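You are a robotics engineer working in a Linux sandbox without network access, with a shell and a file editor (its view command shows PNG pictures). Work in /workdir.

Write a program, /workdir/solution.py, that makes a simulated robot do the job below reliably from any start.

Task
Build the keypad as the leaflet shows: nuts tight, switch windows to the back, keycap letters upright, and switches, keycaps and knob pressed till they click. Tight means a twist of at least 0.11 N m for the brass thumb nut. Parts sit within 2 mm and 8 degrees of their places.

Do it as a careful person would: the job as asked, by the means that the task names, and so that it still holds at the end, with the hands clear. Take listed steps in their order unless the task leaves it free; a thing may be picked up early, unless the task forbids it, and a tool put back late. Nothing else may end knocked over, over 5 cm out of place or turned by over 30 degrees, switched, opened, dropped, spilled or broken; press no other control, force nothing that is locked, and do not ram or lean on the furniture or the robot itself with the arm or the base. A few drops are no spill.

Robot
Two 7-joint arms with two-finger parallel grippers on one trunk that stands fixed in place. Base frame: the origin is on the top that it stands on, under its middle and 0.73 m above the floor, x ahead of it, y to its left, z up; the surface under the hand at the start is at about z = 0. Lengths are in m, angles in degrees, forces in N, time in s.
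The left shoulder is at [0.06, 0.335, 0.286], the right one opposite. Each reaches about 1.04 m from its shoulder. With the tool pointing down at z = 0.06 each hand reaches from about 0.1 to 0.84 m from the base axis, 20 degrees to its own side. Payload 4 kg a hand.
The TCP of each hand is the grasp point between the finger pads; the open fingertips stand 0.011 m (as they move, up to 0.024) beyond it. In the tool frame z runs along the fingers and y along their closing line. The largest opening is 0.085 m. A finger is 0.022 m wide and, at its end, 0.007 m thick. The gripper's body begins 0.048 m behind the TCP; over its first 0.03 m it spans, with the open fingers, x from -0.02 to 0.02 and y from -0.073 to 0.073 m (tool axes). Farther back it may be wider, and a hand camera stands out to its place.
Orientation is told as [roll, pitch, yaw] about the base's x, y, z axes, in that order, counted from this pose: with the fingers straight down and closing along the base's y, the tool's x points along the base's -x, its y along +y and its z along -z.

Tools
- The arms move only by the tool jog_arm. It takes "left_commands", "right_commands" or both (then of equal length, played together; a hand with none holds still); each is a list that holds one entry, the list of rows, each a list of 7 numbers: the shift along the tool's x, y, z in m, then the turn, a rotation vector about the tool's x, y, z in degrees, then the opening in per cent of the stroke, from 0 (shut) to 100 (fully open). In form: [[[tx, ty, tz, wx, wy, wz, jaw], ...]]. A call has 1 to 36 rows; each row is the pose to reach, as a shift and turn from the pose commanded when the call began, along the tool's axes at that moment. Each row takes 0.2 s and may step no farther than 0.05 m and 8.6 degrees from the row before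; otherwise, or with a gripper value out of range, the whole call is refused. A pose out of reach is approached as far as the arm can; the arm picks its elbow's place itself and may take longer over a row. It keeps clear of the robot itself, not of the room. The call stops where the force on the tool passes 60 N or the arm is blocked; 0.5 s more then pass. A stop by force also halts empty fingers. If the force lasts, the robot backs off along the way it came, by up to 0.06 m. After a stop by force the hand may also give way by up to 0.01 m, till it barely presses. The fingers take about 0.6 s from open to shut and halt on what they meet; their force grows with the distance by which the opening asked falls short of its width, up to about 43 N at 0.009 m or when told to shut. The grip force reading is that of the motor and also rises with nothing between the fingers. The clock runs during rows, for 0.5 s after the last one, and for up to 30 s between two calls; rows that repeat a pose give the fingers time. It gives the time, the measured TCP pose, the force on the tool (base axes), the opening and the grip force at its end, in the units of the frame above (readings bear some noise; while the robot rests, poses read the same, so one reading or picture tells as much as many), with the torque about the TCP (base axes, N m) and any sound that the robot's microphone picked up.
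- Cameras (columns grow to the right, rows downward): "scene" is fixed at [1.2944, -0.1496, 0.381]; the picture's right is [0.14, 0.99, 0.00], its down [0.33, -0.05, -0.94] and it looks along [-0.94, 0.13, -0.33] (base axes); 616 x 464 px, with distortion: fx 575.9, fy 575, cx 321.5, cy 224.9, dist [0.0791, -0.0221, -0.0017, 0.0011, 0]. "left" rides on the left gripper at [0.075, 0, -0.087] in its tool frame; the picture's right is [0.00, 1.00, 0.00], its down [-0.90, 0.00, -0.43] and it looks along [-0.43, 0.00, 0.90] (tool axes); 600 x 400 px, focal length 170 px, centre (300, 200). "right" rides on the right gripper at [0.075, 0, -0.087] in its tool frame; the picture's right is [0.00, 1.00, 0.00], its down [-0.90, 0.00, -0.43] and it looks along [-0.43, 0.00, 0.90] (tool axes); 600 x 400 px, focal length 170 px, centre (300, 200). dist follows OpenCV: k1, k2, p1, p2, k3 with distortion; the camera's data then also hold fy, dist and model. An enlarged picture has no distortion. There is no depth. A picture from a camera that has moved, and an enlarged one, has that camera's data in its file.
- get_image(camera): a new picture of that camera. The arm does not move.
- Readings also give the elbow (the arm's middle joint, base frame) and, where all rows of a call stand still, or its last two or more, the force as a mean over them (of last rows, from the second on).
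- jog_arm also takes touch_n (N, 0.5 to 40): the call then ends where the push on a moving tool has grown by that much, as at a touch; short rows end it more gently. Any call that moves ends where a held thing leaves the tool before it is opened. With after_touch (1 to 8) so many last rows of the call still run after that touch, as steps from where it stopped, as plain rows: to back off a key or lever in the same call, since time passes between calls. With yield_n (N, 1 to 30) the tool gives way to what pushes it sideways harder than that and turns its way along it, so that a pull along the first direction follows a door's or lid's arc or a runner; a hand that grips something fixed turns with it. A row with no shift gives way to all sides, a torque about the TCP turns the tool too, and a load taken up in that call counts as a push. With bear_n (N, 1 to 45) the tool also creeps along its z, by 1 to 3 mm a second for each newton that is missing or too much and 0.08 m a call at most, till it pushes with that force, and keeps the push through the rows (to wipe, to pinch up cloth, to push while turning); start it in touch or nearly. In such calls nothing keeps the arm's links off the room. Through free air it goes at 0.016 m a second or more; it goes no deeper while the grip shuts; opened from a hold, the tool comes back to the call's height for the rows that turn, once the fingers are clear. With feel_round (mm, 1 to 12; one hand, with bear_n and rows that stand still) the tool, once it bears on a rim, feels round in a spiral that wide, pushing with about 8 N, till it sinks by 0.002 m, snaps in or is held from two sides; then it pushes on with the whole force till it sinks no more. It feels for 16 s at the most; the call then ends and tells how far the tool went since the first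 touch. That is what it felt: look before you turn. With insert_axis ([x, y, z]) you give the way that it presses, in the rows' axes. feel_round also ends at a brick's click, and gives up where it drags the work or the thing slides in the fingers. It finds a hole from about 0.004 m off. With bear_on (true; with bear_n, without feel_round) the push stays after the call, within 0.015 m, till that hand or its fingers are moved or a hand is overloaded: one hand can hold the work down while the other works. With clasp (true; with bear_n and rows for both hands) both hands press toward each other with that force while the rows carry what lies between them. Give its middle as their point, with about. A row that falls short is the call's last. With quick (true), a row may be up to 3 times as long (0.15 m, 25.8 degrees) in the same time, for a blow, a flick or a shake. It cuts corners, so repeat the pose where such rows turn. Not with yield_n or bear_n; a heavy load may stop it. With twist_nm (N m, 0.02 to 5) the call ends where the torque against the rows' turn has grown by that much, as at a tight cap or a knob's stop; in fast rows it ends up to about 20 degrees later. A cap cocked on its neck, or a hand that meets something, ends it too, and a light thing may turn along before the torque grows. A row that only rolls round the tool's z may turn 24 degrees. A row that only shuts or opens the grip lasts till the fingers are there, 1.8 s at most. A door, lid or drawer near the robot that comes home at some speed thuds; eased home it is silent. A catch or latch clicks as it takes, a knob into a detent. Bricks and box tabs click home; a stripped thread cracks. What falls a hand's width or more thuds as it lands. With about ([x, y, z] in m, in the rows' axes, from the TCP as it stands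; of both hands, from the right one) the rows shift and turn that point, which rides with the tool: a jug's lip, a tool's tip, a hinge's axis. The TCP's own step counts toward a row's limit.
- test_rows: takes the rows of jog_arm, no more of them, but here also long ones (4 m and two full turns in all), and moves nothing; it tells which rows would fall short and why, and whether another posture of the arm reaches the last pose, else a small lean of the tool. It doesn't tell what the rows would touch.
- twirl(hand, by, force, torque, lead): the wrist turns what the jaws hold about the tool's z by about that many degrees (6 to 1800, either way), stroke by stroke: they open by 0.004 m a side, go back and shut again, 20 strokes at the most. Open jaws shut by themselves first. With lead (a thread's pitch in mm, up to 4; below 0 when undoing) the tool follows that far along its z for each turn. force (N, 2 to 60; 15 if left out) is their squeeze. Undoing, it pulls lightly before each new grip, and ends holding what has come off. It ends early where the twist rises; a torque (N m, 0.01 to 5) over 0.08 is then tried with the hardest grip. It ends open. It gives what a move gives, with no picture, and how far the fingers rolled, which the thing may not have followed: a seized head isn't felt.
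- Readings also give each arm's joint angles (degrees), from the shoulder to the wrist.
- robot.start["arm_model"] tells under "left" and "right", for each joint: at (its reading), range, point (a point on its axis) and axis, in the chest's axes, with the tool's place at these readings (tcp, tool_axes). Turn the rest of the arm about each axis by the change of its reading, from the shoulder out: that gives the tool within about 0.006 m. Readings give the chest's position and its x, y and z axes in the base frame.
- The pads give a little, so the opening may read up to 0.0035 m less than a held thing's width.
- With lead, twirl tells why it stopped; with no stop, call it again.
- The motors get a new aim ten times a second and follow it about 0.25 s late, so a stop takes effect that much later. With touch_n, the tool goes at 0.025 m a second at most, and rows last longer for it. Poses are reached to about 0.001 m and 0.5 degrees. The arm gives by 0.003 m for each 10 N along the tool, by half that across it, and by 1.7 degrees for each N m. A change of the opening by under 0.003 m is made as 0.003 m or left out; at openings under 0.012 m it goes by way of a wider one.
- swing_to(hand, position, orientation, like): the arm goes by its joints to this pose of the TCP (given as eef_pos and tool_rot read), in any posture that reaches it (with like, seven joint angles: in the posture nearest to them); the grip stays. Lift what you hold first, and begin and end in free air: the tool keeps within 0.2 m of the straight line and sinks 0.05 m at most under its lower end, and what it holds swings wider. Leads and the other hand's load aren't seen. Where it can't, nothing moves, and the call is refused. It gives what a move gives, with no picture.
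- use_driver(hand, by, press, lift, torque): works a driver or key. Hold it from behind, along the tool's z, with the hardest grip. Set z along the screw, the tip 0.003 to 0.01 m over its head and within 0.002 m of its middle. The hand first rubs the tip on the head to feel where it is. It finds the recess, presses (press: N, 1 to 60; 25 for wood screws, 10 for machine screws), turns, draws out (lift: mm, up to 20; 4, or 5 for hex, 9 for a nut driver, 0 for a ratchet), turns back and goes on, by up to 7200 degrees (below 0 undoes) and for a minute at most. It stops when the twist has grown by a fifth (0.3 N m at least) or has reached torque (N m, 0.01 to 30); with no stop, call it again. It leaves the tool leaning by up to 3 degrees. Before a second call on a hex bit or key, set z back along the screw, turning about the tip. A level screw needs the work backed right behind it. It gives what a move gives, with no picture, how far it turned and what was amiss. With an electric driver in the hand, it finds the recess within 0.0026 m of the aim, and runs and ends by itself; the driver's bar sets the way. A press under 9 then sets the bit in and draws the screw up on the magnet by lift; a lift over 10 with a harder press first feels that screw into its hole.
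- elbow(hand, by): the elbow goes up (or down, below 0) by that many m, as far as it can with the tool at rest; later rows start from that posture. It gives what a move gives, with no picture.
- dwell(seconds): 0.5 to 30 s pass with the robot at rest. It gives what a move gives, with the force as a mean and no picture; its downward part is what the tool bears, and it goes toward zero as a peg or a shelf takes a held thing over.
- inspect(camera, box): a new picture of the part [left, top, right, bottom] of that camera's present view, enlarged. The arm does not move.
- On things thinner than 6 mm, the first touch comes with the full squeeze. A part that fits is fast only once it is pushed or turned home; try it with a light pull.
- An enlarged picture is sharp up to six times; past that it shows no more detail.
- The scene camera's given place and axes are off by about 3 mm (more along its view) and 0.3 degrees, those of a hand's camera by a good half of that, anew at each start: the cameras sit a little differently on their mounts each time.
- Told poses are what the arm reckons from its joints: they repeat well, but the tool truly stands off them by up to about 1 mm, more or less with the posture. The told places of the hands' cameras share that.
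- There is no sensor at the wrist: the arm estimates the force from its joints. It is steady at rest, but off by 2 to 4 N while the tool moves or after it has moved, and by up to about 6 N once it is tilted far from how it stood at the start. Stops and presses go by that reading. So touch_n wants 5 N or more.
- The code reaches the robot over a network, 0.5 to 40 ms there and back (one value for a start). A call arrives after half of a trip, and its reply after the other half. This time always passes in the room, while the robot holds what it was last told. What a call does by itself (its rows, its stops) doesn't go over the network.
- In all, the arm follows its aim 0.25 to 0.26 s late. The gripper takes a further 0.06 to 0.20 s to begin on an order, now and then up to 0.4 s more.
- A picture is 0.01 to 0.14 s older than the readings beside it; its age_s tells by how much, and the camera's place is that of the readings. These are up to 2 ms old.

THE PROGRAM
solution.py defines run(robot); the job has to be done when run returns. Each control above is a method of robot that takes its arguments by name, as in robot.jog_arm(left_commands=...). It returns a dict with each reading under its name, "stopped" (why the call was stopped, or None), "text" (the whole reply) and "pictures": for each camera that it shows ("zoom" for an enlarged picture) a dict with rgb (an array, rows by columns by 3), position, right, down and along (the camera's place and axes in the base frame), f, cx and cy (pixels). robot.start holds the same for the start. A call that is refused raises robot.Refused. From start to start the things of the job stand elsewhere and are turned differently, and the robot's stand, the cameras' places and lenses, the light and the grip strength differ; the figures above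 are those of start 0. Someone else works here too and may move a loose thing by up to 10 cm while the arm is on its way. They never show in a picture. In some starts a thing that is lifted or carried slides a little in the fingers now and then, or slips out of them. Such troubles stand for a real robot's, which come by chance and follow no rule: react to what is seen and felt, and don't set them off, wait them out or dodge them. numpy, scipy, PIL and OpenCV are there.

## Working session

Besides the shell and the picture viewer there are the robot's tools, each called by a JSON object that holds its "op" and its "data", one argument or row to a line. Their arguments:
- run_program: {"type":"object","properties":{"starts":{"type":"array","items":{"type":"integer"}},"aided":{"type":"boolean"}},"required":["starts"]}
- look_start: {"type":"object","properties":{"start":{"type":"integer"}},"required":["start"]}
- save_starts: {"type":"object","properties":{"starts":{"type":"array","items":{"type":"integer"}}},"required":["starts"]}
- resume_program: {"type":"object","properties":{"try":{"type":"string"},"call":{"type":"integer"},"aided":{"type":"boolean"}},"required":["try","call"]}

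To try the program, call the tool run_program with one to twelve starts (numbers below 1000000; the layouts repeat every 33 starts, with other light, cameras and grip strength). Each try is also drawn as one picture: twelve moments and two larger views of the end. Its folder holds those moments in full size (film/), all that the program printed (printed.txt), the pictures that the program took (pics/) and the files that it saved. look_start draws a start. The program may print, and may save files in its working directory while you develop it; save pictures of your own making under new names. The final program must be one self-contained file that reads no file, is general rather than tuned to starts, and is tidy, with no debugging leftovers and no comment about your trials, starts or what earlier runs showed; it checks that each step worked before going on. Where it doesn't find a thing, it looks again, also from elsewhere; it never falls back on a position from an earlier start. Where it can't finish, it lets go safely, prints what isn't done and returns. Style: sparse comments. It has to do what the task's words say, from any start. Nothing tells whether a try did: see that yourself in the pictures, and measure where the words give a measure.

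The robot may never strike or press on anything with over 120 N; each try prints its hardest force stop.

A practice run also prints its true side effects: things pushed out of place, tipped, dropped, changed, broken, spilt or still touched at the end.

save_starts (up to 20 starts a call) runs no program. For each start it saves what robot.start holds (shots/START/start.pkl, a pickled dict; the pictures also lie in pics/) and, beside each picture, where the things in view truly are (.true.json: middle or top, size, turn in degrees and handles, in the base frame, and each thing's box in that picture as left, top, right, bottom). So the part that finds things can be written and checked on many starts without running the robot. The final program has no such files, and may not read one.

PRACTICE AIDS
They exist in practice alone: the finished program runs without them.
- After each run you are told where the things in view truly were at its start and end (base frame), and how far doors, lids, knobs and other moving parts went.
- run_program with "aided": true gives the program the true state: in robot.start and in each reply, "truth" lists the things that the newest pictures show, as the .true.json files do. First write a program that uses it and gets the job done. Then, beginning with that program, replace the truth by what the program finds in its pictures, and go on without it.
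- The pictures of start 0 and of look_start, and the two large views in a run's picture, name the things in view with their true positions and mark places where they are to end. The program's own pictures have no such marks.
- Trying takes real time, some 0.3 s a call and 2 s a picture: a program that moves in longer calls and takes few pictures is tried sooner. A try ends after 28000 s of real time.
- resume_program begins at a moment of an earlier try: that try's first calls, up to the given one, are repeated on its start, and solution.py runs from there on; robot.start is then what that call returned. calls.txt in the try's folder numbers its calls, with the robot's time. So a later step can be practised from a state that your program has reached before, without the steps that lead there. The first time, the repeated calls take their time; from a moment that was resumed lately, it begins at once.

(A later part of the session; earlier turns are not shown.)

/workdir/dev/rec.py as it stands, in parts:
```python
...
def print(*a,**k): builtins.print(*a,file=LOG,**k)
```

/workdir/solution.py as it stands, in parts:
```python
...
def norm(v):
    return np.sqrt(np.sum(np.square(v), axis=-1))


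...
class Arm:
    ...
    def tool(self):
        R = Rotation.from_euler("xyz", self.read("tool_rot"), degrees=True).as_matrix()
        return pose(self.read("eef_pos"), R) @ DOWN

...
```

```bash
cd /workdir; sed -n 985,1082p solution.py; cat dev/build.sh; ls dev dev/src
```

```text
        joints = np.stack(np.broadcast_arrays(*angles(upper, -np.sign(upper[..., 2, 0])), q4, *angles(wrist, bend)), -1)
        elbow, end = (self.shoulder + UPPER_ARM * upper[..., 2])[..., :2], (self.shoulder + span)[..., :2]
        along = np.clip(np.sum(end * (end - elbow), -1) / norm(end - elbow) ** 2, 0, 1)
        joints[norm(end + along[..., None] * (elbow - end)) < POST_REACH] = np.nan
        return np.degrees(joints) * [-self.side, 1, self.side, 1, self.side, 1, self.side]

    def reach(self, *poses):
        """The cost of passing through some poses in one posture (inf: it can't), and the joints at the first."""
        joints = np.array([self.postures(T) for T in poses])
        leeway = self.leeway(joints)
        cost = (np.sum(np.maximum(1 - leeway / [90, 25, 40, 22, 40, 25, 50], 0) ** 2, -1) * 4
                + (joints[..., 2] / 50) ** 2 + (joints[..., 4] / 100) ** 2).max(0)
        cost[(leeway.min((0, -1)) < 4) | ~(np.ptp(joints, axis=0)[..., :6].max(-1) < 50)] = np.inf
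        cost[~(np.ptp(joints[..., 6], axis=0) < 150)] = np.inf
        best = cost.argmin(-1)
        return cost.min(-1), np.take_along_axis(joints[0], best[..., None, None], -2)[..., 0, :]

    def bulk(self, joints, hand=None):
        frames = self.frames(joints)
        if hand is None:
            hand = joined(hand_bulk(self.opening), placed(self.hold, self.load.bulk) if self.load else [])
        return joined(placed(frames[2], self.links[0]), placed(frames[4], self.links[1]), placed(frames[7], hand))

    def call(self, control, **arguments):
        reply = getattr(self.robot, control)(**arguments)
        self.readings.update(reply)
        self.settled = False
        if heard(reply, "pop"):
            self.popped_at = apply(self.tool, fingertip(self.opening) * Z)
        if self.load and (self.opening < self.empty or "left the tool" in reply["text"]):
            lost, self.load, self.aim = self.load, None, self.tool
            raise lost.missing(self.tool @ self.hold)
        return reply

    def jog(self, poses, openings=None, **options):
        """Rows count from the pose last commanded, so that pose is kept in aim."""
        rows = [[*step[:3, 3], *np.degrees(rotvec(step)), 100 * opening / STROKE]
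                for step, opening in zip(inv(self.aim) @ poses, openings or itertools.repeat(self.asked))]
        reply = self.call("jog_arm", **{f"{self.name}_commands": [np.round(rows, 6).tolist()]}, **options)
        way, self.aim = unit((poses[-1] - self.aim)[:3, 3]), poses[-1]
        if reply["stopped"]:
            self.aim = pose(way * (way @ (self.tool - self.aim)[:3, 3])) @ self.aim
        off, turned = apart(self.aim, self.tool)
        if off > 2.5 * MM + GIVE * norm(self.read("contact_force")) or turned > 3:
            self.aim = self.tool
        return reply

    def move(self, T, pace=0.02, **options):
        """A straight move; pace is the length of a row."""
        way = inv(self.aim) @ T
        rows = int(np.clip(np.ceil(max(norm(way[:3, 3]) / pace, np.degrees(norm(rotvec(way))) / 6)), 1, 36))
        return self.jog([self.aim @ pose(way[:3, 3] * u, rot(rotvec(way) * u)) for u in np.arange(1, rows + 1) / rows],
                        **options)

    def rolled(self, degrees):
        return [self.aim @ turn(Z, a) for a in np.linspace(0, degrees, int(abs(degrees) / 23) + 2)]

    def roll(self, degrees):
        return self.jog(self.rolled(degrees)[1:])

    def spin(self, degrees, opening):
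        """Two quick strokes that turn what stands between the fingers."""
        way = self.rolled(degrees)
        return self.jog((way + way[::-1]) * 2, ([opening] * len(way) + [self.asked] * len(way)) * 2)

    def tighten(self, degrees):
        """One stroke with feeling; tells whether the twist rose to TIGHT."""
        start = self.aim
        reply = self.call("twirl", hand=self.name, by=float(degrees), lead=PITCH / MM, torque=TIGHT)
        self.aim = self.tool
        self.roll(heading(inv(self.aim) @ start))
        return "torque asked" in reply["text"]

    def grip(self, opening):
        self.asked = min(opening, STROKE)
        return self.jog([self.aim] * 2)

    def take(self, part, width):
        self.grip(width - 0.01 if width > 0.04 else 0)
        self.load, self.width, self.empty = part, width, 0.6 * self.asked + 0.4 * width

    def swing(self, joints, T=None):
        T = self.frames(joints)[7] if T is None else T
        angles = Rotation.from_matrix((T @ DOWN)[:3, :3]).as_euler("xyz", degrees=True)
        try:
            reply = self.call("swing_to", hand=self.name, position=T[:3, 3].tolist(), orientation=angles.tolist(),
                              like=joints.tolist())
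            self.aim = self.tool if reply["stopped"] else T
        except self.robot.Refused:
            way = self.frames(np.linspace(self.joints, joints, int(np.abs(joints - self.joints).max() / 20) + 2))[7]
            for waypoint in [*way[1:-1], T]:
                reply = self.move(waypoint)
                if reply["stopped"]:
                    break
        if reply["stopped"] or apart(self.tool, T)[0] > 0.01:
            raise Trouble(f"the {self.name} arm did not get through")

#!/bin/bash
# build.sh [extra.py ...]: concatenates src/*.py (+ extras) into solution.py and dev/lib.py
cd /workdir/dev
python3 - "$@" <<'P'
import glob,sys
s='\n\n\n'.join(open(f).read().strip('\n') for f in sorted(glob.glob('src/*.py')))+'\n'
open('lib.py','w').write(s)
for f in sys.argv[1:]: s+='\n\n'+open(f).read()
compile(s,'s','exec')
open('../solution.py','w').write(s)
P
dev:
ba.py
big.py
build.sh
case.py
cs.py
cu.py
dbg.py
drop.py
e.py
err.py
exp.sh
fake.py
fuzz.py
g1.pkl
g1.py
g2.py
g3.py
g5.py
geo1.pkl
geo3.pkl
geo4.pkl
geo5.pkl
hold.py
idt.py
k1.py
lay.py
lg.sh
lib.py
mem.py
mont.py
mv3.pkl
mv4.pkl
nuts.py
re.sh
rec.py
reg.py
resume.txt
rp.py
snap
src
st.py
sub.py
sv.py
tm.py
tq.py
tr.sh
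ts.py
wk.py
x1.py
xlib.py

dev/src:
00_head.py
05_boxes.py
10_shape.py
15_parts.py
20_fit.py
25_chart.py
30_arm.py
40_bench.py
45_survey.py
50_handle.py
60_build.py
```

```bash
cd /workdir/dev; cp ../solution.py snap/42.py; rm -rf snap/src42; cp -r src snap/src42; cat > lite.py <<'E'
_run = run


class _Spy:
    def __init__(self, robot):
        self._r, self.n = robot, 0
        self.start, self.Refused = robot.start, robot.Refused

    def __getattr__(self, name):
        def f(**a):
            try:
                r = getattr(self._r, name)(**a)
            except self.Refused as e:
                print(f"#{self.n} refused {name} {str(e)[:120]}")
                raise
            self.n += 1
            text = r["text"]
            with open("replies.txt", "a") as o:
                o.write(f"#{self.n} {name} {str(a)[:300]}\n{text}\n\n")
            if name == "swing_to":
                off = np.linalg.norm(np.array(r[a["hand"] + "_eef_pos"]) - a["position"])
                if r["stopped"] or off > 0.01:
                    print(f"#{self.n} swing off {off:.3f} {r['stopped']}")
            if "left the tool" in text:
                print(f"#{self.n} left the tool")
            return r
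        return f


def run(robot):
    spy = _Spy(robot)
    call = Arm.call

    def logged(self, control, **a):
        load = self.load
        try:
            return call(self, control, **a)
        except Trouble:
            if load and not self.load:
                print(f"#{spy.n} LOST {load.name} in {control} z{self.tool[2, 3]:.3f}")
            raise
    Arm.call = logged
    _run(spy)
E
bash build.sh lite.py; grep -n "^class " ../solution.py; grep -n "def run" -A25 snap/42.py
```

```text
27:class Trouble(Exception):
195:class Shape:
425:class Part:
512:class View:
701:class Patch:
776:class Spot:
783:class Chart:
911:class Arm:
1120:class Bench:
1261:class Finder(Bench):
1508:class Handler(Finder):
1752:class Builder(Handler):
2069:class _Spy:
2058:def run(robot):
2059-    builder = Builder(robot)
2060-    try:
2061-        builder.build()
2062-    finally:
2063-        builder.finish()
```

{"op": "run_program", "data": {
  "starts": [227,229,230,231,232,233,234,235]
}}

```text
start 227: the program ran to its end; ended at 1544 s after 1030 calls; force stops 0; side effects: none; picture: runs/043_start227/film.png
truly, at the start (base frame, m): keypad base middle [0.596, 0.008, 0.016], turned -97.0 degrees; keypad circuit board middle [0.761, 0.248, 0.02], turned -89.0 degrees; switch plate middle [0.792, 0.031, 0.019], turned 167.0 degrees; brass thumb nut middle [0.792, -0.102, 0.006], turned 87.0 degrees; brass thumb nut middle [0.601, 0.169, 0.006], turned 33.0 degrees; yellow key switch middle [0.216, 0.062, 0.009], turned -164.0 degrees; red key switch middle [0.44, 0.122, 0.009], turned 150.0 degrees; green key switch middle [0.58, 0.181, 0.008], turned -175.0 degrees; blue key switch middle [0.501, 0.061, 0.008], turned 34.0 degrees; purple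 key switch middle [0.519, -0.059, 0.009], turned -96.0 degrees; yellow keycap middle [0.333, 0.24, 0.005], turned -164.0 degrees; red keycap middle [0.526, 0.064, 0.005], turned -48.0 degrees; green keycap middle [0.344, -0.115, 0.005], turned 142.0 degrees; blue keycap middle [0.239, -0.186, 0.005], turned -80.0 degrees; purple keycap middle [0.381, -0.03, 0.019], turned -41.0 degrees; keypad leaflet middle [0.495, -0.265, 0.133], turned 175.0 degrees
truly, at the end (base frame, m): keypad base middle [0.6, 0.025, 0.016], turned -107.0 degrees; keypad circuit board middle [0.601, 0.025, 0.024], turned -106.0 degrees; switch plate middle [0.601, 0.025, 0.018], turned -107.0 degrees; brass thumb nut middle [0.586, -0.052, 0.027], turned 81.0 degrees; brass thumb nut middle [0.63, 0.098, 0.027], turned 4.0 degrees; yellow key switch middle [0.591, 0.026, 0.022], turned -106.0 degrees; red key switch middle [0.609, 0.02, 0.022], turned -107.0 degrees; green key switch middle [0.596, 0.044, 0.022], turned -107.0 degrees; blue key switch middle [0.586, 0.007, 0.022], turned -107.0 degrees; purple key switch middle [0.576, -0.023, 0.022], turned -107.0 degrees; yellow keycap middle [0.591, 0.026, 0.033], turned -107.0 degrees; red keycap middle [0.609, 0.02, 0.033], turned -106.0 degrees; green keycap middle [0.596, 0.044, 0.033], turned -106.0 degrees; blue keycap middle [0.586, 0.007, 0.033], turned -107.0 degrees; purple keycap middle [0.576, -0.023, 0.033], turned -106.0 degrees; volume knob middle [0.614, 0.069, 0.031], turned 11.0 degrees
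#246 left the tool
#246 LOST right nut in jog_arm z0.059
the right nut is not where it should be
#366 refused swing_to it found no way there; nothing moved
#447 swing off 0.096 stopped (left hand): the held thing left the tool; the commanded pose is now the measured one
#447 left the tool
#447 LOST blue switch in swing_to z0.064
the blue switch is not where it should be
#495 refused swing_to it found no way there; nothing moved
the right arm did not get through
#504 refused swing_to it found no way there; nothing moved
#642 refused swing_to it found no way there; nothing moved
#721 refused swing_to it found no way there; nothing moved
#725 refused swing_to it found no way there; nothing moved
The keypad is built.

start 229: the program ran to its end; ended at 961 s after 676 calls; force stops 0; side effects: none; picture: runs/043_start229/film.png
truly, at the start (base frame, m): keypad base middle [0.357, -0.041, 0.016], turned -170.0 degrees; keypad circuit board middle [0.172, 0.272, 0.01], turned 72.0 degrees; switch plate middle [0.392, 0.159, 0.019], turned -94.0 degrees; brass thumb nut middle [0.487, 0.298, 0.006], turned -175.0 degrees; brass thumb nut middle [0.214, -0.048, 0.006], turned -96.0 degrees; yellow key switch middle [0.163, -0.217, 0.009], turned 161.0 degrees; red key switch middle [0.414, -0.422, 0.009], turned -49.0 degrees; green key switch middle [0.287, -0.477, 0.009], turned -108.0 degrees; blue key switch middle [0.145, -0.03, 0.009], turned 50.0 degrees; purple key switch middle [0.375, 0.029, 0.009], turned -77.0 degrees; yellow keycap middle [0.435, -0.178, 0.005], turned 103.0 degrees; red keycap middle [0.413, -0.302, 0.005], turned -47.0 degrees; green keycap middle [0.395, -0.121, 0.005], turned -89.0 degrees; blue keycap middle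 [0.215, -0.267, 0.005], turned -97.0 degrees; purple keycap middle [0.447, -0.113, 0.005], turned 168.0 degrees; volume knob middle [0.293, 0.315, 0.008], turned -105.0 degrees
truly, at the end (base frame, m): keypad base middle [0.354, -0.038, 0.016], turned -172.0 degrees; keypad circuit board middle [0.354, -0.038, 0.024], turned -172.0 degrees; switch plate middle [0.354, -0.038, 0.018], turned -172.0 degrees; brass thumb nut middle [0.433, -0.034, 0.027], turned 145.0 degrees; brass thumb nut middle [0.278, -0.057, 0.027], turned -95.0 degrees; yellow key switch middle [0.351, -0.029, 0.022], turned -171.0 degrees; red key switch middle [0.354, -0.047, 0.022], turned -172.0 degrees; green key switch middle [0.37, -0.026, 0.022], turned -172.0 degrees; purple key switch middle [0.3, -0.036, 0.022], turned -172.0 degrees; yellow keycap middle [0.351, -0.029, 0.033], turned -172.0 degrees; red keycap middle [0.354, -0.047, 0.033], turned -172.0 degrees; green keycap middle [0.37, -0.026, 0.033], turned -172.0 degrees; blue keycap middle [0.332, -0.031, 0.033], turned -172.0 degrees; purple keycap middle [0.3, -0.036, 0.033], turned -172.0 degrees; volume knob middle [0.4, -0.031, 0.031], turned -66.0 degrees; keypad leaflet middle [0.599, -0.022, 0.133], turned -93.0 degrees
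#579 LOST red keycap in jog_arm z0.071
the red keycap is not where it should be
The keypad is built.

start 230: the program ran to its end; ended at 1271 s after 872 calls; force stops 0; side effects: none; picture: runs/043_start230/film.png
truly, at the start (base frame, m): keypad base middle [0.209, 0.087, 0.016], turned 120.0 degrees; keypad circuit board middle [0.154, 0.406, 0.01], turned -90.0 degrees; switch plate middle [0.371, 0.266, 0.019], turned -80.0 degrees; brass thumb nut middle [0.182, 0.216, 0.006], turned 26.0 degrees; brass thumb nut middle [0.061, 0.075, 0.006], turned 114.0 degrees; yellow key switch middle [0.105, -0.05, 0.009], turned 172.0 degrees; green key switch middle [0.289, -0.44, 0.009], turned -124.0 degrees; blue key switch middle [0.393, -0.098, 0.009], turned 131.0 degrees; purple key switch middle [0.334, -0.133, 0.009], turned 101.0 degrees; yellow keycap middle [0.068, -0.041, 0.005], turned 102.0 degrees; red keycap middle [0.346, -0.093, 0.005], turned -47.0 degrees; green keycap middle [0.412, -0.264, 0.005], turned 174.0 degrees; blue keycap middle [0.188, -0.033, 0.005], turned -18.0 degrees; purple keycap middle [0.121, -0.199, 0.005], turned 72.0 degrees; volume knob middle [0.335, -0.042, 0.008], turned -8.0 degrees; keypad leaflet middle [0.55, 0.008, 0.133], turned -91.0 degrees
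truly, at the end (base frame, m): keypad base middle [0.31, 0.061, 0.016], turned 174.0 degrees; keypad circuit board middle [0.31, 0.061, 0.024], turned 174.0 degrees; switch plate middle [0.31, 0.062, 0.018], turned 174.0 degrees; brass thumb nut middle [0.387, 0.045, 0.027], turned -18.0 degrees; brass thumb nut middle [0.231, 0.062, 0.027], turned 72.0 degrees; blue key switch middle [0.29, 0.073, 0.022], turned 174.0 degrees; purple key switch middle [0.258, 0.077, 0.022], turned 174.0 degrees; yellow keycap middle [0.309, 0.071, 0.033], turned 174.0 degrees; red keycap middle [0.307, 0.052, 0.033], turned 174.0 degrees; green keycap middle [0.328, 0.069, 0.033], turned 174.0 degrees; blue keycap middle [0.29, 0.073, 0.033], turned 174.0 degrees; purple keycap middle [0.258, 0.077, 0.033], turned 174.0 degrees; volume knob middle [0.356, 0.056, 0.031], turned -3.0 degrees; keypad leaflet middle [0.55, 0.008, 0.133], turned -91.0 degrees; board rest middle [0.327, 0.271, 0.008], turned -80.0 degrees; black parts block middle [0.255, -0.25, 0.007], turned -90.0 degrees
#419 swing off 0.187 stopped (right hand): the held thing left the tool; the commanded pose is now the measured one
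#419 left the tool
#419 LOST green switch in swing_to z0.081
the green switch is not where it should be
#575 swing off 0.017 stopped (left hand): the held thing left the tool; the commanded pose is now the measured one
#575 left the tool
#575 LOST red switch in swing_to z0.090
the red switch is not where it should be
#808 refused swing_to it found no way there; nothing moved
#812 refused swing_to it found no way there; nothing moved
The keypad is built.

start 231: the program ran to its end; ended at 1096 s after 769 calls; force stops 0; side effects: none; picture: runs/043_start231/film.png
truly, at the start (base frame, m): keypad base middle [0.442, -0.014, 0.016], turned -15.0 degrees; keypad circuit board middle [0.089, -0.128, 0.018], turned 26.0 degrees; switch plate middle [0.204, 0.035, 0.019], turned 11.0 degrees; brass thumb nut middle [0.184, -0.185, 0.006], turned -55.0 degrees; brass thumb nut middle [0.354, -0.111, 0.006], turned -85.0 degrees; yellow key switch middle [0.489, 0.158, 0.009], turned 150.0 degrees; red key switch middle [0.661, -0.059, 0.009], turned 17.0 degrees; green key switch middle [0.541, 0.06, 0.009], turned -88.0 degrees; blue key switch middle [0.801, -0.064, 0.008], turned -170.0 degrees; purple key switch middle [0.403, 0.07, 0.009], turned 30.0 degrees; yellow keycap middle [0.69, 0.191, 0.005], turned -148.0 degrees; red keycap middle [0.78, -0.132, 0.005], turned -103.0 degrees; green keycap middle [0.605, 0.105, 0.005], turned 150.0 degrees; blue keycap middle [0.595, -0.187, 0.005], turned -89.0 degrees; purple keycap middle [0.513, -0.174, 0.005], turned -171.0 degrees; volume knob middle [0.414, -0.116, 0.008], turned -126.0 degrees
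truly, at the end (base frame, m): keypad base middle [0.485, -0.041, 0.016], turned -26.0 degrees; keypad circuit board middle [0.485, -0.041, 0.024], turned -25.0 degrees; switch plate middle [0.485, -0.041, 0.018], turned -25.0 degrees; brass thumb nut middle [0.418, 0.0, 0.027], turned -65.0 degrees; brass thumb nut middle [0.559, -0.068, 0.027], turned -60.0 degrees; yellow key switch middle [0.483, -0.051, 0.022], turned -25.0 degrees; red key switch middle [0.491, -0.034, 0.022], turned -25.0 degrees; green key switch middle [0.466, -0.043, 0.022], turned -25.0 degrees; purple key switch middle [0.529, -0.073, 0.022], turned -26.0 degrees; yellow keycap middle [0.483, -0.051, 0.033], turned -26.0 degrees; red keycap middle [0.491, -0.034, 0.033], turned -25.0 degrees; green keycap middle [0.466, -0.043, 0.033], turned -25.0 degrees; blue keycap middle [0.5, -0.059, 0.033], turned -25.0 degrees; purple keycap middle [0.529, -0.073, 0.033], turned -26.0 degrees; volume knob middle [0.444, -0.021, 0.031], turned -128.0 degrees; keypad leaflet middle [0.54, 0.321, 0.133], turned 0.0 degrees
#111 refused swing_to it found no way there; nothing moved
#115 refused swing_to it found no way there; nothing moved
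The keypad is built.

start 232: the program ran to its end; ended at 1129 s after 753 calls; force stops 0; side effects: none; picture: runs/043_start232/film.png
truly, at the start (base frame, m): keypad base middle [0.563, 0.108, 0.016], turned -167.0 degrees; keypad circuit board middle [0.697, 0.148, 0.01], turned 91.0 degrees; switch plate middle [0.785, -0.068, 0.019], turned 177.0 degrees; brass thumb nut middle [0.467, -0.006, 0.006], turned 124.0 degrees; brass thumb nut middle [0.523, 0.011, 0.006], turned -163.0 degrees; yellow key switch middle [0.428, -0.13, 0.009], turned -167.0 degrees; red key switch middle [0.441, 0.14, 0.009], turned 131.0 degrees; green key switch middle [0.543, -0.035, 0.009], turned 38.0 degrees; blue key switch middle [0.211, 0.082, 0.009], turned 108.0 degrees; purple key switch middle [0.613, 0.03, 0.009], turned -116.0 degrees; yellow keycap middle [0.497, -0.09, 0.005], turned -25.0 degrees; red keycap middle [0.285, -0.243, 0.005], turned -61.0 degrees; green keycap middle [0.556, -0.073, 0.005], turned 115.0 degrees; blue keycap middle [0.445, -0.027, 0.005], turned 114.0 degrees; purple keycap middle [0.389, 0.155, 0.005], turned -94.0 degrees; volume knob middle [0.589, -0.013, 0.008], turned 20.0 degrees
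truly, at the end (base frame, m): keypad base middle [0.571, 0.12, 0.016], turned -177.0 degrees; keypad circuit board middle [0.571, 0.12, 0.024], turned -177.0 degrees; switch plate middle [0.571, 0.12, 0.018], turned -177.0 degrees; brass thumb nut middle [0.494, 0.108, 0.027], turned 110.0 degrees; brass thumb nut middle [0.65, 0.117, 0.027], turned -180.0 degrees; yellow key switch middle [0.569, 0.13, 0.022], turned -177.0 degrees; red key switch middle [0.57, 0.111, 0.022], turned -177.0 degrees; green key switch middle [0.588, 0.131, 0.022], turned -177.0 degrees; blue key switch middle [0.55, 0.129, 0.022], turned -177.0 degrees; yellow keycap middle [0.569, 0.13, 0.033], turned -177.0 degrees; red keycap middle [0.57, 0.111, 0.033], turned -177.0 degrees; green keycap middle [0.588, 0.131, 0.033], turned -177.0 degrees; blue keycap middle [0.55, 0.129, 0.033], turned -177.0 degrees; purple keycap middle [0.518, 0.127, 0.033], turned -177.0 degrees; volume knob middle [0.617, 0.123, 0.031], turned 110.0 degrees; board rest middle [0.801, -0.027, 0.008], turned 177.0 degrees
the green switch is not where it should be
The keypad is built.

start 233: the program ran to its end; ended at 1130 s after 813 calls; force stops 0; side effects: none; picture: runs/043_start233/film.png
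truly, at the start (base frame, m): keypad base middle [0.617, -0.121, 0.016], turned 164.0 degrees; keypad circuit board middle [0.639, -0.017, 0.01], turned -176.0 degrees; switch plate middle [0.828, -0.14, 0.019], turned 178.0 degrees; brass thumb nut middle [0.841, 0.073, 0.006], turned -5.0 degrees; brass thumb nut middle [0.623, 0.087, 0.006], turned 3.0 degrees; yellow key switch middle [0.376, -0.156, 0.009], turned -8.0 degrees; red key switch middle [0.239, 0.116, 0.009], turned 20.0 degrees; green key switch middle [0.523, 0.126, 0.009], turned -41.0 degrees; blue key switch middle [0.5, 0.013, 0.009], turned 118.0 degrees; purple key switch middle [0.483, -0.111, 0.009], turned 65.0 degrees; yellow keycap middle [0.617, 0.158, 0.005], turned -2.0 degrees; red keycap middle [0.397, -0.114, 0.005], turned 58.0 degrees; green keycap middle [0.465, 0.078, 0.005], turned 141.0 degrees; blue keycap middle [0.281, -0.089, 0.005], turned -118.0 degrees; purple keycap middle [0.295, 0.158, 0.005], turned 91.0 degrees; volume knob middle [0.566, 0.125, 0.008], turned 64.0 degrees
truly, at the end (base frame, m): keypad base middle [0.451, 0.19, 0.016], turned -144.0 degrees; keypad circuit board middle [0.451, 0.19, 0.024], turned -144.0 degrees; switch plate middle [0.451, 0.19, 0.018], turned -144.0 degrees; brass thumb nut middle [0.519, 0.229, 0.027], turned 1.0 degrees; brass thumb nut middle [0.392, 0.138, 0.027], turned 24.0 degrees; yellow key switch middle [0.444, 0.196, 0.022], turned -144.0 degrees; red key switch middle [0.455, 0.181, 0.022], turned -144.0 degrees; green key switch middle [0.459, 0.207, 0.022], turned -144.0 degrees; blue key switch middle [0.428, 0.185, 0.022], turned -145.0 degrees; purple key switch middle [0.402, 0.166, 0.022], turned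 -144.0 degrees; yellow keycap middle [0.444, 0.196, 0.033], turned -144.0 degrees; red keycap middle [0.455, 0.181, 0.033], turned -144.0 degrees; green keycap middle [0.459, 0.207, 0.033], turned -144.0 degrees; blue keycap middle [0.428, 0.185, 0.033], turned -144.0 degrees; purple keycap middle [0.402, 0.166, 0.033], turned -144.0 degrees; volume knob middle [0.488, 0.217, 0.031], turned 68.0 degrees
#357 swing off 0.147 stopped (left hand): the held thing left the tool; the commanded pose is now the measured one
#357 left the tool
#357 LOST right nut in swing_to z0.083
the right nut is not where it should be
#657 LOST green keycap in jog_arm z0.072
the green keycap is not where it should be
The keypad is built.

start 234: the program ran to its end; ended at 3633 s after 2341 calls; force stops 0; side effects: none; picture: runs/043_start234/film.png
truly, at the start (base frame, m): keypad base middle [0.098, 0.133, 0.016], turned -105.0 degrees; keypad circuit board middle [0.252, 0.178, 0.022], turned -69.0 degrees; switch plate middle [0.361, 0.245, 0.019], turned -73.0 degrees; brass thumb nut middle [0.312, 0.411, 0.006], turned -110.0 degrees; brass thumb nut middle [0.343, 0.113, 0.006], turned -43.0 degrees; yellow key switch middle [0.418, -0.384, 0.009], turned 125.0 degrees; red key switch middle [0.397, -0.275, 0.009], turned -41.0 degrees; green key switch middle [0.371, -0.042, 0.009], turned 2.0 degrees; blue key switch middle [0.246, -0.401, 0.009], turned 92.0 degrees; purple key switch middle [0.461, 0.063, 0.009], turned -169.0 degrees; yellow keycap middle [0.161, -0.077, 0.005], turned -175.0 degrees; red keycap middle [0.365, -0.081, 0.005], turned 161.0 degrees; green keycap middle [0.182, -0.188, 0.005], turned -50.0 degrees; blue keycap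 middle [0.383, 0.088, 0.005], turned -53.0 degrees; purple keycap middle [0.316, -0.057, 0.005], turned -71.0 degrees; volume knob middle [0.109, 0.268, 0.008], turned 82.0 degrees
truly, at the end (base frame, m): keypad base middle [0.255, 0.029, 0.016], turned 175.0 degrees; keypad circuit board middle [0.255, 0.028, 0.024], turned 176.0 degrees; switch plate middle [0.255, 0.029, 0.018], turned 175.0 degrees; brass thumb nut middle [0.177, 0.028, 0.026], turned 148.0 degrees; brass thumb nut middle [0.332, 0.014, 0.027], turned -51.0 degrees; red key switch middle [0.252, 0.019, 0.022], turned 175.0 degrees; green key switch middle [0.273, 0.037, 0.022], turned 175.0 degrees; purple key switch middle [0.41, 0.011, 0.008], turned -170.0 degrees; yellow keycap middle [0.254, 0.038, 0.033], turned 175.0 degrees; red keycap middle [0.252, 0.019, 0.033], turned 175.0 degrees; green keycap middle [0.273, 0.037, 0.033], turned 175.0 degrees; blue keycap middle [0.235, 0.04, 0.033], turned 175.0 degrees; purple keycap middle [0.408, 0.021, 0.01], turned -170.0 degrees; volume knob middle [0.109, 0.268, 0.008], turned 82.0 degrees; keypad leaflet middle [0.606, 0.042, 0.133], turned -94.0 degrees; board rest middle [0.317, 0.245, 0.008], turned -73.0 degrees
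the board is not where it should be
#773 swing off 0.027 stopped (left hand): the held thing left the tool; the commanded pose is now the measured one
#773 left the tool
#773 LOST blue keycap in swing_to z0.094
the blue keycap is not where it should be
the purple keycap does not go in
the purple keycap does not go in
the purple keycap does not go in
the purple keycap does not go in
the purple keycap does not go in
#1258 refused swing_to it found no way there; nothing moved
the purple keycap is not where it should be
the purple keycap is not to be found
#1950 refused swing_to it found no way there; nothing moved
the purple keycap is not where it should be
the purple keycap is not to be found
Not done: purple keycap, knob.

start 235: the program ran to its end; ended at 1439 s after 917 calls; force stops 0; side effects: none; picture: runs/043_start235/film.png
truly, at the start (base frame, m): keypad base middle [0.213, -0.01, 0.016], turned -115.0 degrees; keypad circuit board middle [0.354, -0.053, 0.01], turned -83.0 degrees; switch plate middle [0.292, 0.264, 0.019], turned -107.0 degrees; brass thumb nut middle [0.093, 0.104, 0.006], turned -137.0 degrees; yellow key switch middle [0.113, 0.028, 0.007], turned -86.0 degrees; red key switch middle [0.207, -0.388, 0.007], turned 4.0 degrees; green key switch middle [0.422, -0.022, 0.009], turned 170.0 degrees; blue key switch middle [0.301, 0.083, 0.009], turned 179.0 degrees; purple key switch middle [0.319, -0.273, 0.009], turned -168.0 degrees; yellow keycap middle [0.133, -0.272, 0.005], turned 163.0 degrees; red keycap middle [0.153, -0.231, 0.005], turned 131.0 degrees; green keycap middle [0.297, -0.402, 0.005], turned -62.0 degrees; blue keycap middle [0.286, -0.289, 0.019], turned 75.0 degrees; purple keycap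 middle [0.118, -0.175, 0.005], turned -110.0 degrees; volume knob middle [0.436, 0.243, 0.008], turned 39.0 degrees; keypad leaflet middle [0.567, -0.033, 0.133], turned -90.0 degrees
truly, at the end (base frame, m): keypad base middle [0.376, 0.156, 0.016], turned -86.0 degrees; keypad circuit board middle [0.376, 0.156, 0.024], turned -86.0 degrees; switch plate middle [0.376, 0.156, 0.018], turned -86.0 degrees; brass thumb nut middle [0.378, 0.234, 0.027], turned 130.0 degrees; brass thumb nut middle [0.39, 0.078, 0.027], turned 163.0 degrees; yellow key switch middle [0.367, 0.153, 0.022], turned -86.0 degrees; green key switch middle [0.365, 0.172, 0.022], turned -86.0 degrees; blue key switch middle [0.368, 0.134, 0.022], turned -86.0 degrees; purple key switch middle [0.37, 0.102, 0.022], turned -86.0 degrees; yellow keycap middle [0.367, 0.153, 0.033], turned -86.0 degrees; red keycap middle [0.386, 0.154, 0.033], turned -86.0 degrees; green keycap middle [0.365, 0.172, 0.033], turned -86.0 degrees; blue keycap middle [0.368, 0.134, 0.033], turned -86.0 degrees; purple keycap middle [0.37, 0.102, 0.033], turned -86.0 degrees; volume knob middle [0.373, 0.202, 0.031], turned 26.0 degrees; board rest middle [0.256, 0.289, 0.008], turned -107.0 degrees
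#672 refused swing_to it found no way there; nothing moved
The keypad is built.
```

```bash
cd /workdir/dev; bash build.sh; cmp ../solution.py snap/42.py && echo restored; cat src/60_build.py
```

```text
restored
# ---------------------------------------------------------------- the assembly

SEATED = 2.3 * MM
CLICK = ("snap", "click")
TRIES = 30
EASY = 3.5


class Builder(Handler):
    def sight_keypad(self, arm, views, without=None):
        """Measures anew where the keypad stands, as this arm reckons it; gives its shape."""
        shape, screens = Shape(0), []
        for part in self.parts:
            if part.done and part is not without:
                shape.join(part.detail, part.seat[:3, 3])
                if part.kind == "plate":
                    shape.above(BASE_TOP + 3)
            elif part.mounted:
                screens += [(part.shape, shift(z=z) @ part.at) for z in (0, part.proud)]
        shape.done()
        for view in views if arm.load else ():
            for box in placed(view.tool @ arm.hold, arm.load.bulk, MM):
                view.cover(hull(box))
        near = [shift(x * MM, y * MM) for x, y in ((0, 0), (0, 2), (0, -2), (2, 0), (-2, 0))]
        far = [nudged(np.eye(4), np.radians([0, 0, 0, 0, 0, -yaw]), np.array([*stud, 0]) * MM)
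               for yaw in (2, 4, 6) for stud in STUDS] + [shift(x * MM, y * MM) for x in (4, -4) for y in (4, -4)]
        best = 0, None
        for k, start in enumerate(near + far):
            if best[0] < (0.85 if k < len(near) else 0.75):
                best = max(best, fit(shape, self.base.at, views, (3, 3, 0.01, 0.01, 0.01, 2), 2 * MM, screens=screens,
                                     start=self.base.at @ start)[::-1], key=first)
        self.base.known = best[0] > 0.5
        if not self.base.known:
            raise Trouble("the keypad is not where it was")
        self.set_keypad(best[1])
        return shape

    def set_keypad(self, T):
        for part in self.parts:
            if part.mounted:
                part.at = None if T is None else T @ part.seat

    def find_keypad(self):
        top, T = [part for part in self.parts[:3] if part.mounted][-1], self.base.at
        self.set_keypad(None)
        top.at, top.known = T @ top.seat, False
        try:
            self.find(top)
            T, self.base.known = flat(*top.at[:2, 3], 0, heading(top.at)), True
        finally:
            self.set_keypad(T)

    def seat_views(self, arm, part):
        return [arm.look(apply(self.base.at, point), zoom) for point, zoom in ((part.seat[:3, 3], 5), (0.02 * Z, 3))]

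    def side_views(self, arm):
        """Pictures of the keypad from both sides, past the long part in the hand."""
        start = arm.aim
        for y in (0.055, -0.045):
            for x in (0, 0.03, -0.03):
                T = pose(self.base.at[:3, :3] @ (x, y, 0)) @ start
                joints = arm.follow(arm.joints, T)
                if arm.leeway(joints).min() > 1 and clearance(arm.bulk(joints), self.obstacles()) > 0.006:
                    arm.move(T)
                    break
            yield from (arm.look(apply(self.base.at, np.array([*stud, 20]) * MM), 4) for stud in STUDS)

    def height(self, arm, part):
        """How far a mounted part is seen to stand over its seat."""
        views, before = self.seat_views(arm, part), self.base.at
        shape = self.sight_keypad(arm, views, part)
        fits = [(*fit(part.detail, shift(z=z) @ keypad @ part.seat, views, (0.2, 1, 2, 0.5, 0.5, 2), 1.5 * MM,
                      arm.tool[:3, :3], [(shape, keypad)]), keypad)
                for keypad in [self.base.at] + [before] * (not part.small) for z in {0, part.proud / 2, part.proud}]
        T, agreement, keypad = max(fits, key=itemgetter(1))
        self.set_keypad(keypad)
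        if agreement < 0.4:
            raise part.missing(part.at)
        return (T - part.at)[2, 3]

    def line_up(self, arm, seat):
        """The tool pose that puts the held part on a seat, from fresh pictures of both."""
        views = self.seat_views(arm, arm.load) if arm.load.small else list(self.side_views(arm))
        self.sight_keypad(arm, views)
        arm.move(shift(z=0.025) @ self.base.at @ seat @ inv(arm.hold))
        self.check_hold(arm)
        return self.base.at @ seat @ inv(arm.hold)

    def lower(self, arm, goal):
        """Lets the held part down, rubbing it round if it rides on a rim. Gives the last reply, or None if it stays up."""
        part, top, rubbing = arm.load, 0.023, []
        for radius, slack in np.array([(1, 1), (1.7, 1.3), (2.4, 1.5), (0, 1.7)]) * MM:
            reply = arm.jog(rubbing + [shift(z=z) @ goal for z in np.linspace(top, part.proud - 2.5 * MM, 12)], touch_n=15)
            height = (arm.tool - goal)[2, 3]
            if height < part.proud + slack:
                return reply
            above, top = (height - MM, height - 2 * MM) if part.small else (0.018, 0.011)
            rubbing = [shift(r * np.cos(6 * a), r * np.sin(6 * a), z) @ goal @ turn(Z, 500 * r * np.sin(4 * a))
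                       for a, z in np.linspace((0, above), (np.pi, top), 24) for r in [radius * np.sin(a)]]
            arm.move(rubbing[0] if radius else UP @ goal, 0.008)
        return None

    def mount(self, arm):
        """Puts the held part on its seat, or aside if the grip won't do."""
        part = arm.load
        harmless_fall = shift(z=0 if part.small else MM)
        for _ in range(3):
            stance = self.seating(arm, part, harmless_fall @ inv(arm.hold), arm.width)
            if not stance:
                return self.put_aside(arm)
            self.tried.append(stance.at @ stance.grip)
            self.approach(arm, UP @ stance.at @ stance.grip, stance.joints)
            goal = self.line_up(arm, inv(self.base.at) @ stance.at)
            if apart(arm.aim, goal)[1] > 7:
                arm.move(shift(z=0.02) @ arm.aim)
            elif reply := self.lower(arm, goal):
                break
        else:
            raise Trouble(f"the {part.name} does not go in")
        clicked = bool(part.proud) and part.kind != "nut" and (heard(reply, *CLICK) or self.press(arm))
        # Some push is kept till the fingers are open, so that they don't pull the part back out.
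        arm.move(shift(z=(arm.tool - goal)[2, 3] - 1.5 * MM) @ goal, 0.002)
        self.let_go(arm, self.base.at @ part.seat, MM if part.small else PLAY)
        part.mounted = True
        part.done = clicked or self.height(arm, part) < SEATED and not part.proud

    def press(self, arm):
        """Pushes down ever harder; tells whether something clicked."""
        for _ in range(9):
            if heard(arm.move(shift(z=-3.5 * MM) @ arm.aim, 0.002), *CLICK):
                return True
            if arm.read("contact_force")[2] > 46:
                break
        return False

    def push_home(self, part):
        """Tells by touch whether a part is down on its seat; a push fit is pressed first."""
        self.free_hands()
        top = part.shape.solids[0][0][:, 2].max() if part.kind == "board" else 2 * part.shape.half[2]
        stance = self.poking(part, self.arms, [(0.04 * (not part.small), 0.012 * (not part.small), top)], [0])
        if not stance:
            raise Trouble(f"no hand can press the {part.name}")
        arm, tool = stance.arm, stance.at @ stance.grip
        self.poke(stance, -3 * MM)
        clicked = bool(part.proud) and part.kind != "nut" and self.press(arm)
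        height = (arm.tool - tool)[2, 3] + 0.6 * MM
        arm.move(UP @ tool, 0.008)
        return clicked or abs(height) < (SEATED if part.kind == "nut" else 1.5 * MM)

    def turnings(self, nut, choices=1, margin=0.02):
        """Ways to turn a nut: a cost, a stance, half a stroke, and a stance in which the other hand bars the keypad's way."""
        yaws, width, end = np.arange(0, 360, 15), nut.widths[0], np.sign(nut.seat[0, 3])
        options, obstacles = [], self.obstacles(nut)
        grips = np.array([shift(z=0.006 + fingertip(width)) @ turn(Z, yaw) @ DOWN for yaw in yaws])
        tools, hand = np.array([nut.at @ grips, UP @ nut.at @ grips]), hand_bulk(width + 2 * PLAY, width)
        free = [clearance(placed(T, hand), obstacles) > 2 * MM for T in tools.swapaxes(0, 1)]
        room = np.min(np.where(free, 90, np.minimum(np.abs(wrap(yaws[:, None] - yaws)), 90)), 1) - 15
        for arm, most in itertools.product(self.arms, (75, 45)):
            cost, joints = arm.reach(*tools)
            half = np.minimum(np.minimum(room, most), arm.leeway(joints)[:, 6] - 25)
            cost += np.where(half < 45, np.inf, (75 - half) / 20 + 1 - end * grips[:, 0, 0]) + self.staleness(tools[0], 0.01)
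            options += [((rank, cost[k]), Stance(cost[k], arm, nut.at, grips[k], width, PLAY, joints[k]), half[k])
                        for rank, k in enumerate(np.argsort(cost)[:2 * choices:2]) if cost[k] < np.inf]
        beside = [end * np.array([-x, y, 0]) * MM + 4 * MM * Z for x in (72, 40) for y in (41, 47)]
        for _, stance, half in sorted(options, key=first):
            swept = stance.arm.bulk(stance.joints + np.outer(np.linspace(-half, half, 7), np.eye(7)[6]), hand)
            if clearance(stance.arm.bulk(stance.joints, []), obstacles) < 0.01:
                continue
            self.fixtures["hand"] = joined(placed(np.array([np.eye(4), UP]), swept, margin))
            barring = self.poking(self.base, [self.other(stance.arm)], beside, (15, 30, 45))
            del self.fixtures["hand"]
            if barring:
                crossed = stance.arm.side * (apply(barring.at @ barring.grip, -WRIST * Z) - nut.at[:3, 3])[1]
                yield stance.cost + barring.cost + 20 * max(crossed + 0.05, 0), stance, half, barring

    def screw(self, nut):
        """Runs a nut down and tightens it; tells whether it is tight and on the plate."""
        plans = list(self.turnings(nut, 2)) or list(self.turnings(nut, 8, 0.012))
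        if not plans:
            raise Trouble(f"no hand can turn the {nut.name}")
        _, (_, arm, _, grip, width, play, joints), half, barring = min(plans, key=first)
        self.tried += [nut.at @ grip, barring.at @ barring.grip]
        self.poke(barring, 4 * MM)
        barring.arm.busy = True
        arm.grip(width + 2 * play)
        self.approach(arm, UP @ nut.at @ grip, joints)
        to_go = 360 * (min(self.height(arm, nut) - 0.5 * MM, nut.proud) / PITCH - 0.25)
        arm.roll(-half)
        arm.move(nut.at @ grip @ turn(Z, -half), 0.005, touch_n=15)
        tight = False
        while not tight and to_go > -1500:
            before = nut.at
            if to_go > 0:
                arm.spin(2 * half, width - 5 * MM)
            else:
                tight = arm.tighten(2 * half)
            to_go -= half * (4 if to_go > 0 else 2)
            self.sight_keypad(arm, self.seat_views(arm, nut))
            if apart(before, nut.at)[1] > 2:
                to_go = min(to_go, 0)
            arm.move(nut.at @ grip @ turn(Z, -half))
        arm.move(UP @ arm.aim)
        return tight and (self.height(arm, nut) < SEATED or self.push_home(nut))

    def awkwardness(self, T):
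        """The cost of the hardest step with the base at this pose; inf if the hands can't do every step there."""
        kept = [part.at for part in self.parts], self.fixtures, self.tried
        self.fixtures = {name: placed(np.eye(4), boxes, 5 * MM * (name not in ("block", "rest")))
                         for name, boxes in self.fixtures.items()}
        self.base.at, self.tried, worst = T, [], EASY
        for part in self.parts[1:]:
            seatings = (self.seating(arm, part, part.grips[k], part.widths[k])
                        for k in np.flatnonzero(part.straight & (part.costs < 2.5)) for arm in self.arms)
            if worst < np.inf and not any(seatings):
                worst = np.inf
            part.at, least = T @ part.seat, np.inf
            if worst < np.inf and part.kind == "nut":
                for cost, *_ in self.turnings(part):
                    if (least := min(least, cost)) < worst:
                        break
                worst = max(worst, least)
        for part, at in zip(self.parts, kept[0]):
            part.at = at
        self.fixtures, self.tried = kept[1:]
        return worst - EASY

    def advance(self, part):
        """Takes the next step with a part."""
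        self.free_hands()
        if "block" not in self.fixtures:
            self.survey()
        if self.base.mounted and not self.base.known:
            self.find_keypad()
        if part.mounted and part.kind == "nut":
            part.done = self.screw(part)
        elif part.mounted:
            part.mounted = part.done = self.push_home(part)
            if not part.done:
                self.forget(part)
        elif part is self.base:
            self.find(part)
            part.mounted = part.done = min(self.awkwardness(part.at), TRIES / 2) < part.tries
            if not part.done:
                self.put_aside(self.pick(part), self.awkwardness)
        else:
            self.find(part)
            self.mount(self.pick(part))

    def free_hands(self):
        """Draws the hands back from the work and from each other, and lays down what they hold."""
        for arm in sorted(self.arms, key=lambda arm: arm.busy):
            if arm.busy or clearance(arm.bulk(arm.joints), self.obstacles()) < 0.008:
                if not arm.load and arm.opening > arm.asked + 2 * MM:
                    arm.grip(arm.opening + PLAY)
                arm.move(UP @ arm.aim if arm.load or arm.busy else arm.aim @ BACK, 0.008)
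            arm.busy, other = False, self.other(arm)
            if other.busy:
                with suppress(Trouble):
                    self.park(arm, placed(UP @ UP, other.bulk(other.joints)))
        for arm in self.arms:
            if arm.load:
                self.put_aside(arm)

    def next_part(self):
        """The first part that still needs work. A push fit beside which a pop was heard does so anew."""
        pressed = [part for part in self.parts[:4:-1] if part.mounted]
        for arm in self.arms:
            if arm.popped_at is not None and pressed:
                min(pressed, key=lambda part: norm((part.at[:3, 3] - arm.popped_at)[:2]).round(4)).done = False
            arm.popped_at = None
        waiting = [part for part in self.parts if not part.done and not (part.mounted and part.tries >= TRIES)]
        return waiting[0] if waiting and waiting[0].tries < TRIES else None

    def attempt(self, step, *arguments):
        try:
            step(*arguments)
        except (Trouble, self.robot.Refused, ValueError, cv2.error) as trouble:
            print(trouble)

    def withdraw(self, arm):
        if arm.load:
            arm.move(shift(z=-arm.aim[2, 3]) @ arm.aim, 0.005, touch_n=10)
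            self.let_go(arm, arm.tool @ arm.hold, PLAY)
        if lowest(arm.bulk(arm.joints)) < 0.12:
            self.park(arm, bulk(3000, 3000, (0, 100)))

    def look_over(self):
        """A last look at the whole keypad: a part that isn't seen on its seat needs work anew."""
        self.free_hands()
        arm = self.vantage(self.base.middle, 0.26)
        self.sight_keypad(arm, self.views(arm, self.base, self.base.at))
        for part in self.parts:
            if part.kind in ("keycap", "knob"):
                T, quality = self.compare(arm, part)
                part.done = quality > 0.4 and norm((T - part.at)[:2, 3]) < 6 * MM

    def build(self):
        looks = 0
        while part := self.next_part():
            part.tries += 1
            if part.tries == 1:
                self.tried = []
            self.attempt(self.advance, part)
            if all(part.done for part in self.parts) and (looks := looks + 1) < 3:
                self.attempt(self.look_over)

    def finish(self):
        self.attempt(self.free_hands)
        for arm in sorted(self.arms, key=lambda arm: not arm.load):
            self.attempt(self.withdraw, arm)
        undone = [part.name for part in self.parts if not part.done]
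        print(f"Not done: {', '.join(undone)}." if undone else "The keypad is built.")


def run(robot):
    builder = Builder(robot)
    try:
        builder.build()
    finally:
        builder.finish()
```

View /workdir/runs/043_start234/film.png

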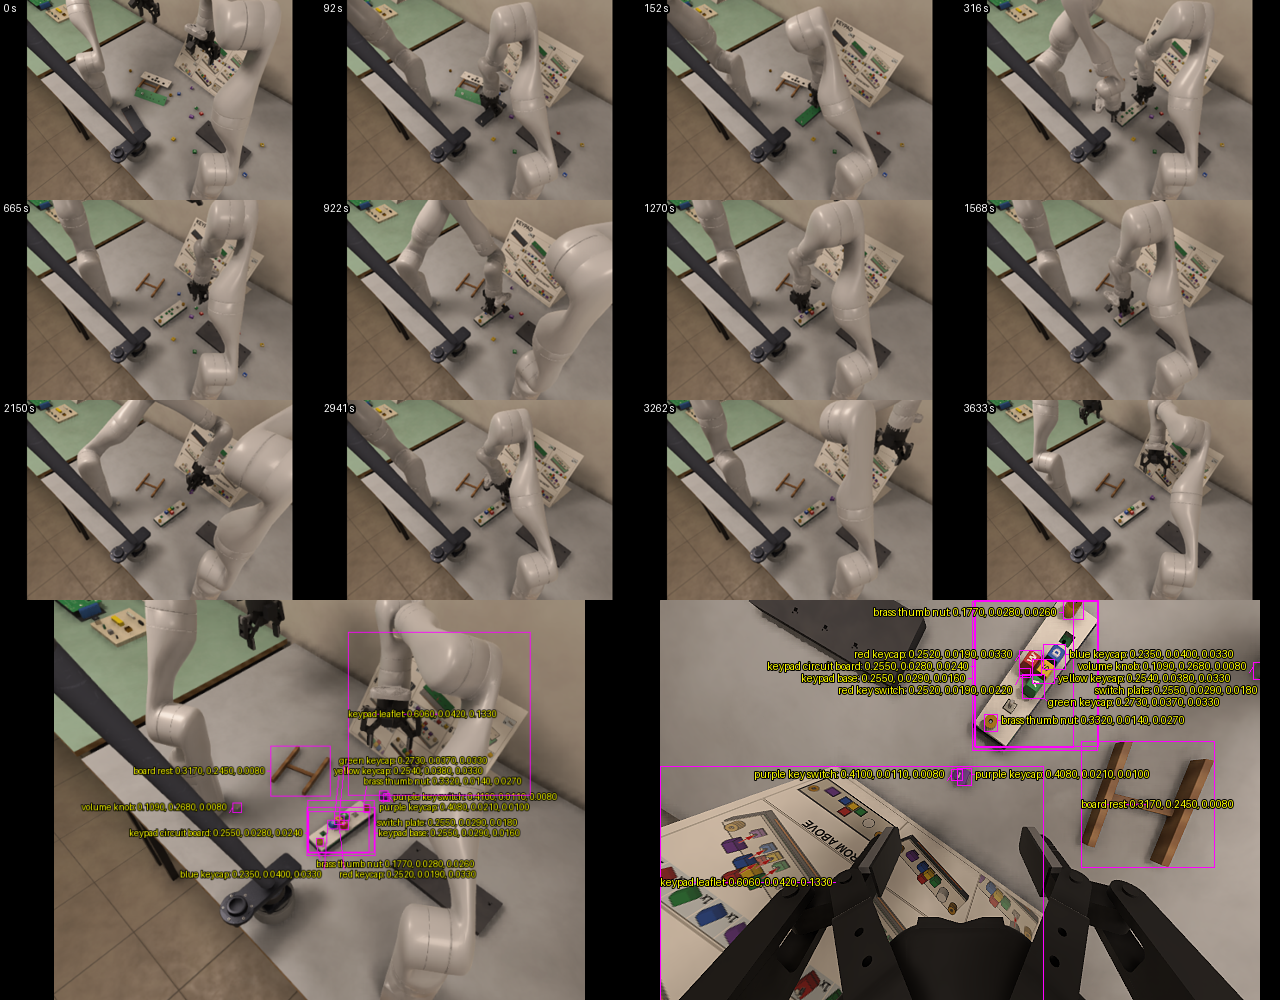

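```bash
cd /workdir/runs/043_start234; ls; grep -n "^#900 " -A32 replies.txt | cut -c1-260
```

```text
calls.txt
film
film.png
pics
printed.txt
replies.txt
solution.py
15002:#900 jog_arm {'right_commands': [[[0.000438, -6e-06, -0.007621, 0.0, 0.0, 0.0, 0.0], [0.000875, -1.3e-05, -0.015242, 0.0, 0.0, 0.0, 0.0], [0.001313, -1.9e-05, -0.022862, 0.0, 0.0, 0.0, 0.0], [0.00175, -2.5e-05, -0.030483, 0.0, 0.0, 0.0, 0.0], [0.002188, 
15003-clock: 1376.1
15004-left_eef_pos: [0.5038, 0.1212, 0.4807]
15005-left_tool_rot: [28.1, 22.0, -149.8]
15006-left_contact_force: [1.0, -0.1, -0.2]
15007-left_ft_torque: [-0.23, -0.19, -0.05]
15008-left_gripper_width: 0.0192
15009-left_grasp_force: 0.0
15010-left_joint angles: [28.5, -0.2, 3.3, 85.2, 0.4, 59.8, -49.9]
15011-left_elbow: [0.062, 0.3352, 0.707]
15012-right_eef_pos: [0.2008, 0.0418, 0.0986]
15013-right_tool_rot: [-0.3, 3.3, 175.1]
15014-right_contact_force: [-0.6, -0.4, 0.4]
15015-right_ft_torque: [0.22, -0.23, -0.11]
15016-right_gripper_width: 0.0172
15017-right_grasp_force: 32.0
15018-right_joint angles: [75.4, 28.2, 5.4, 114.2, 0.9, 36.6, -76.3]
15019-right_elbow: [0.116, -0.1381, 0.6559]
15020-right joints allow a turn about the tool's z of: [140.0, -310.0]
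15021-chest position: [-0.0, 0.0001, 0.2858]
15022-chest axes: [[1.0, 0.0, 0.0], [0.0, 1.0, 0.0], [0.0, 0.0, 1.0]]
15023-
15024-#901 swing_to {'hand': 'right', 'position': [0.4089479989334394, 0.0005380309866667733, 0.07144001169006889], 'orientation': [-0.045290256870436876, 3.2916565654502525, 139.94343451895054], 'like': [45.0853888504581, 39.21415192634201, -0.453368243576188
15025-clock: 1378.7
15026-left_eef_pos: [0.5038, 0.1212, 0.4809]
15027-left_tool_rot: [28.1, 22.0, -149.8]
15028-left_contact_force: [1.0, 0.0, -0.1]
15029-left_ft_torque: [-0.24, -0.19, -0.05]
15030-left_gripper_width: 0.0192
15031-left_grasp_force: 0.0
15032-left_joint angles: [28.5, -0.2, 3.3, 85.2, 0.4, 59.8, -49.9]
15033-left_elbow: [0.062, 0.3352, 0.707]
15034-right_eef_pos: [0.4088, 0.0006, 0.0712]
```

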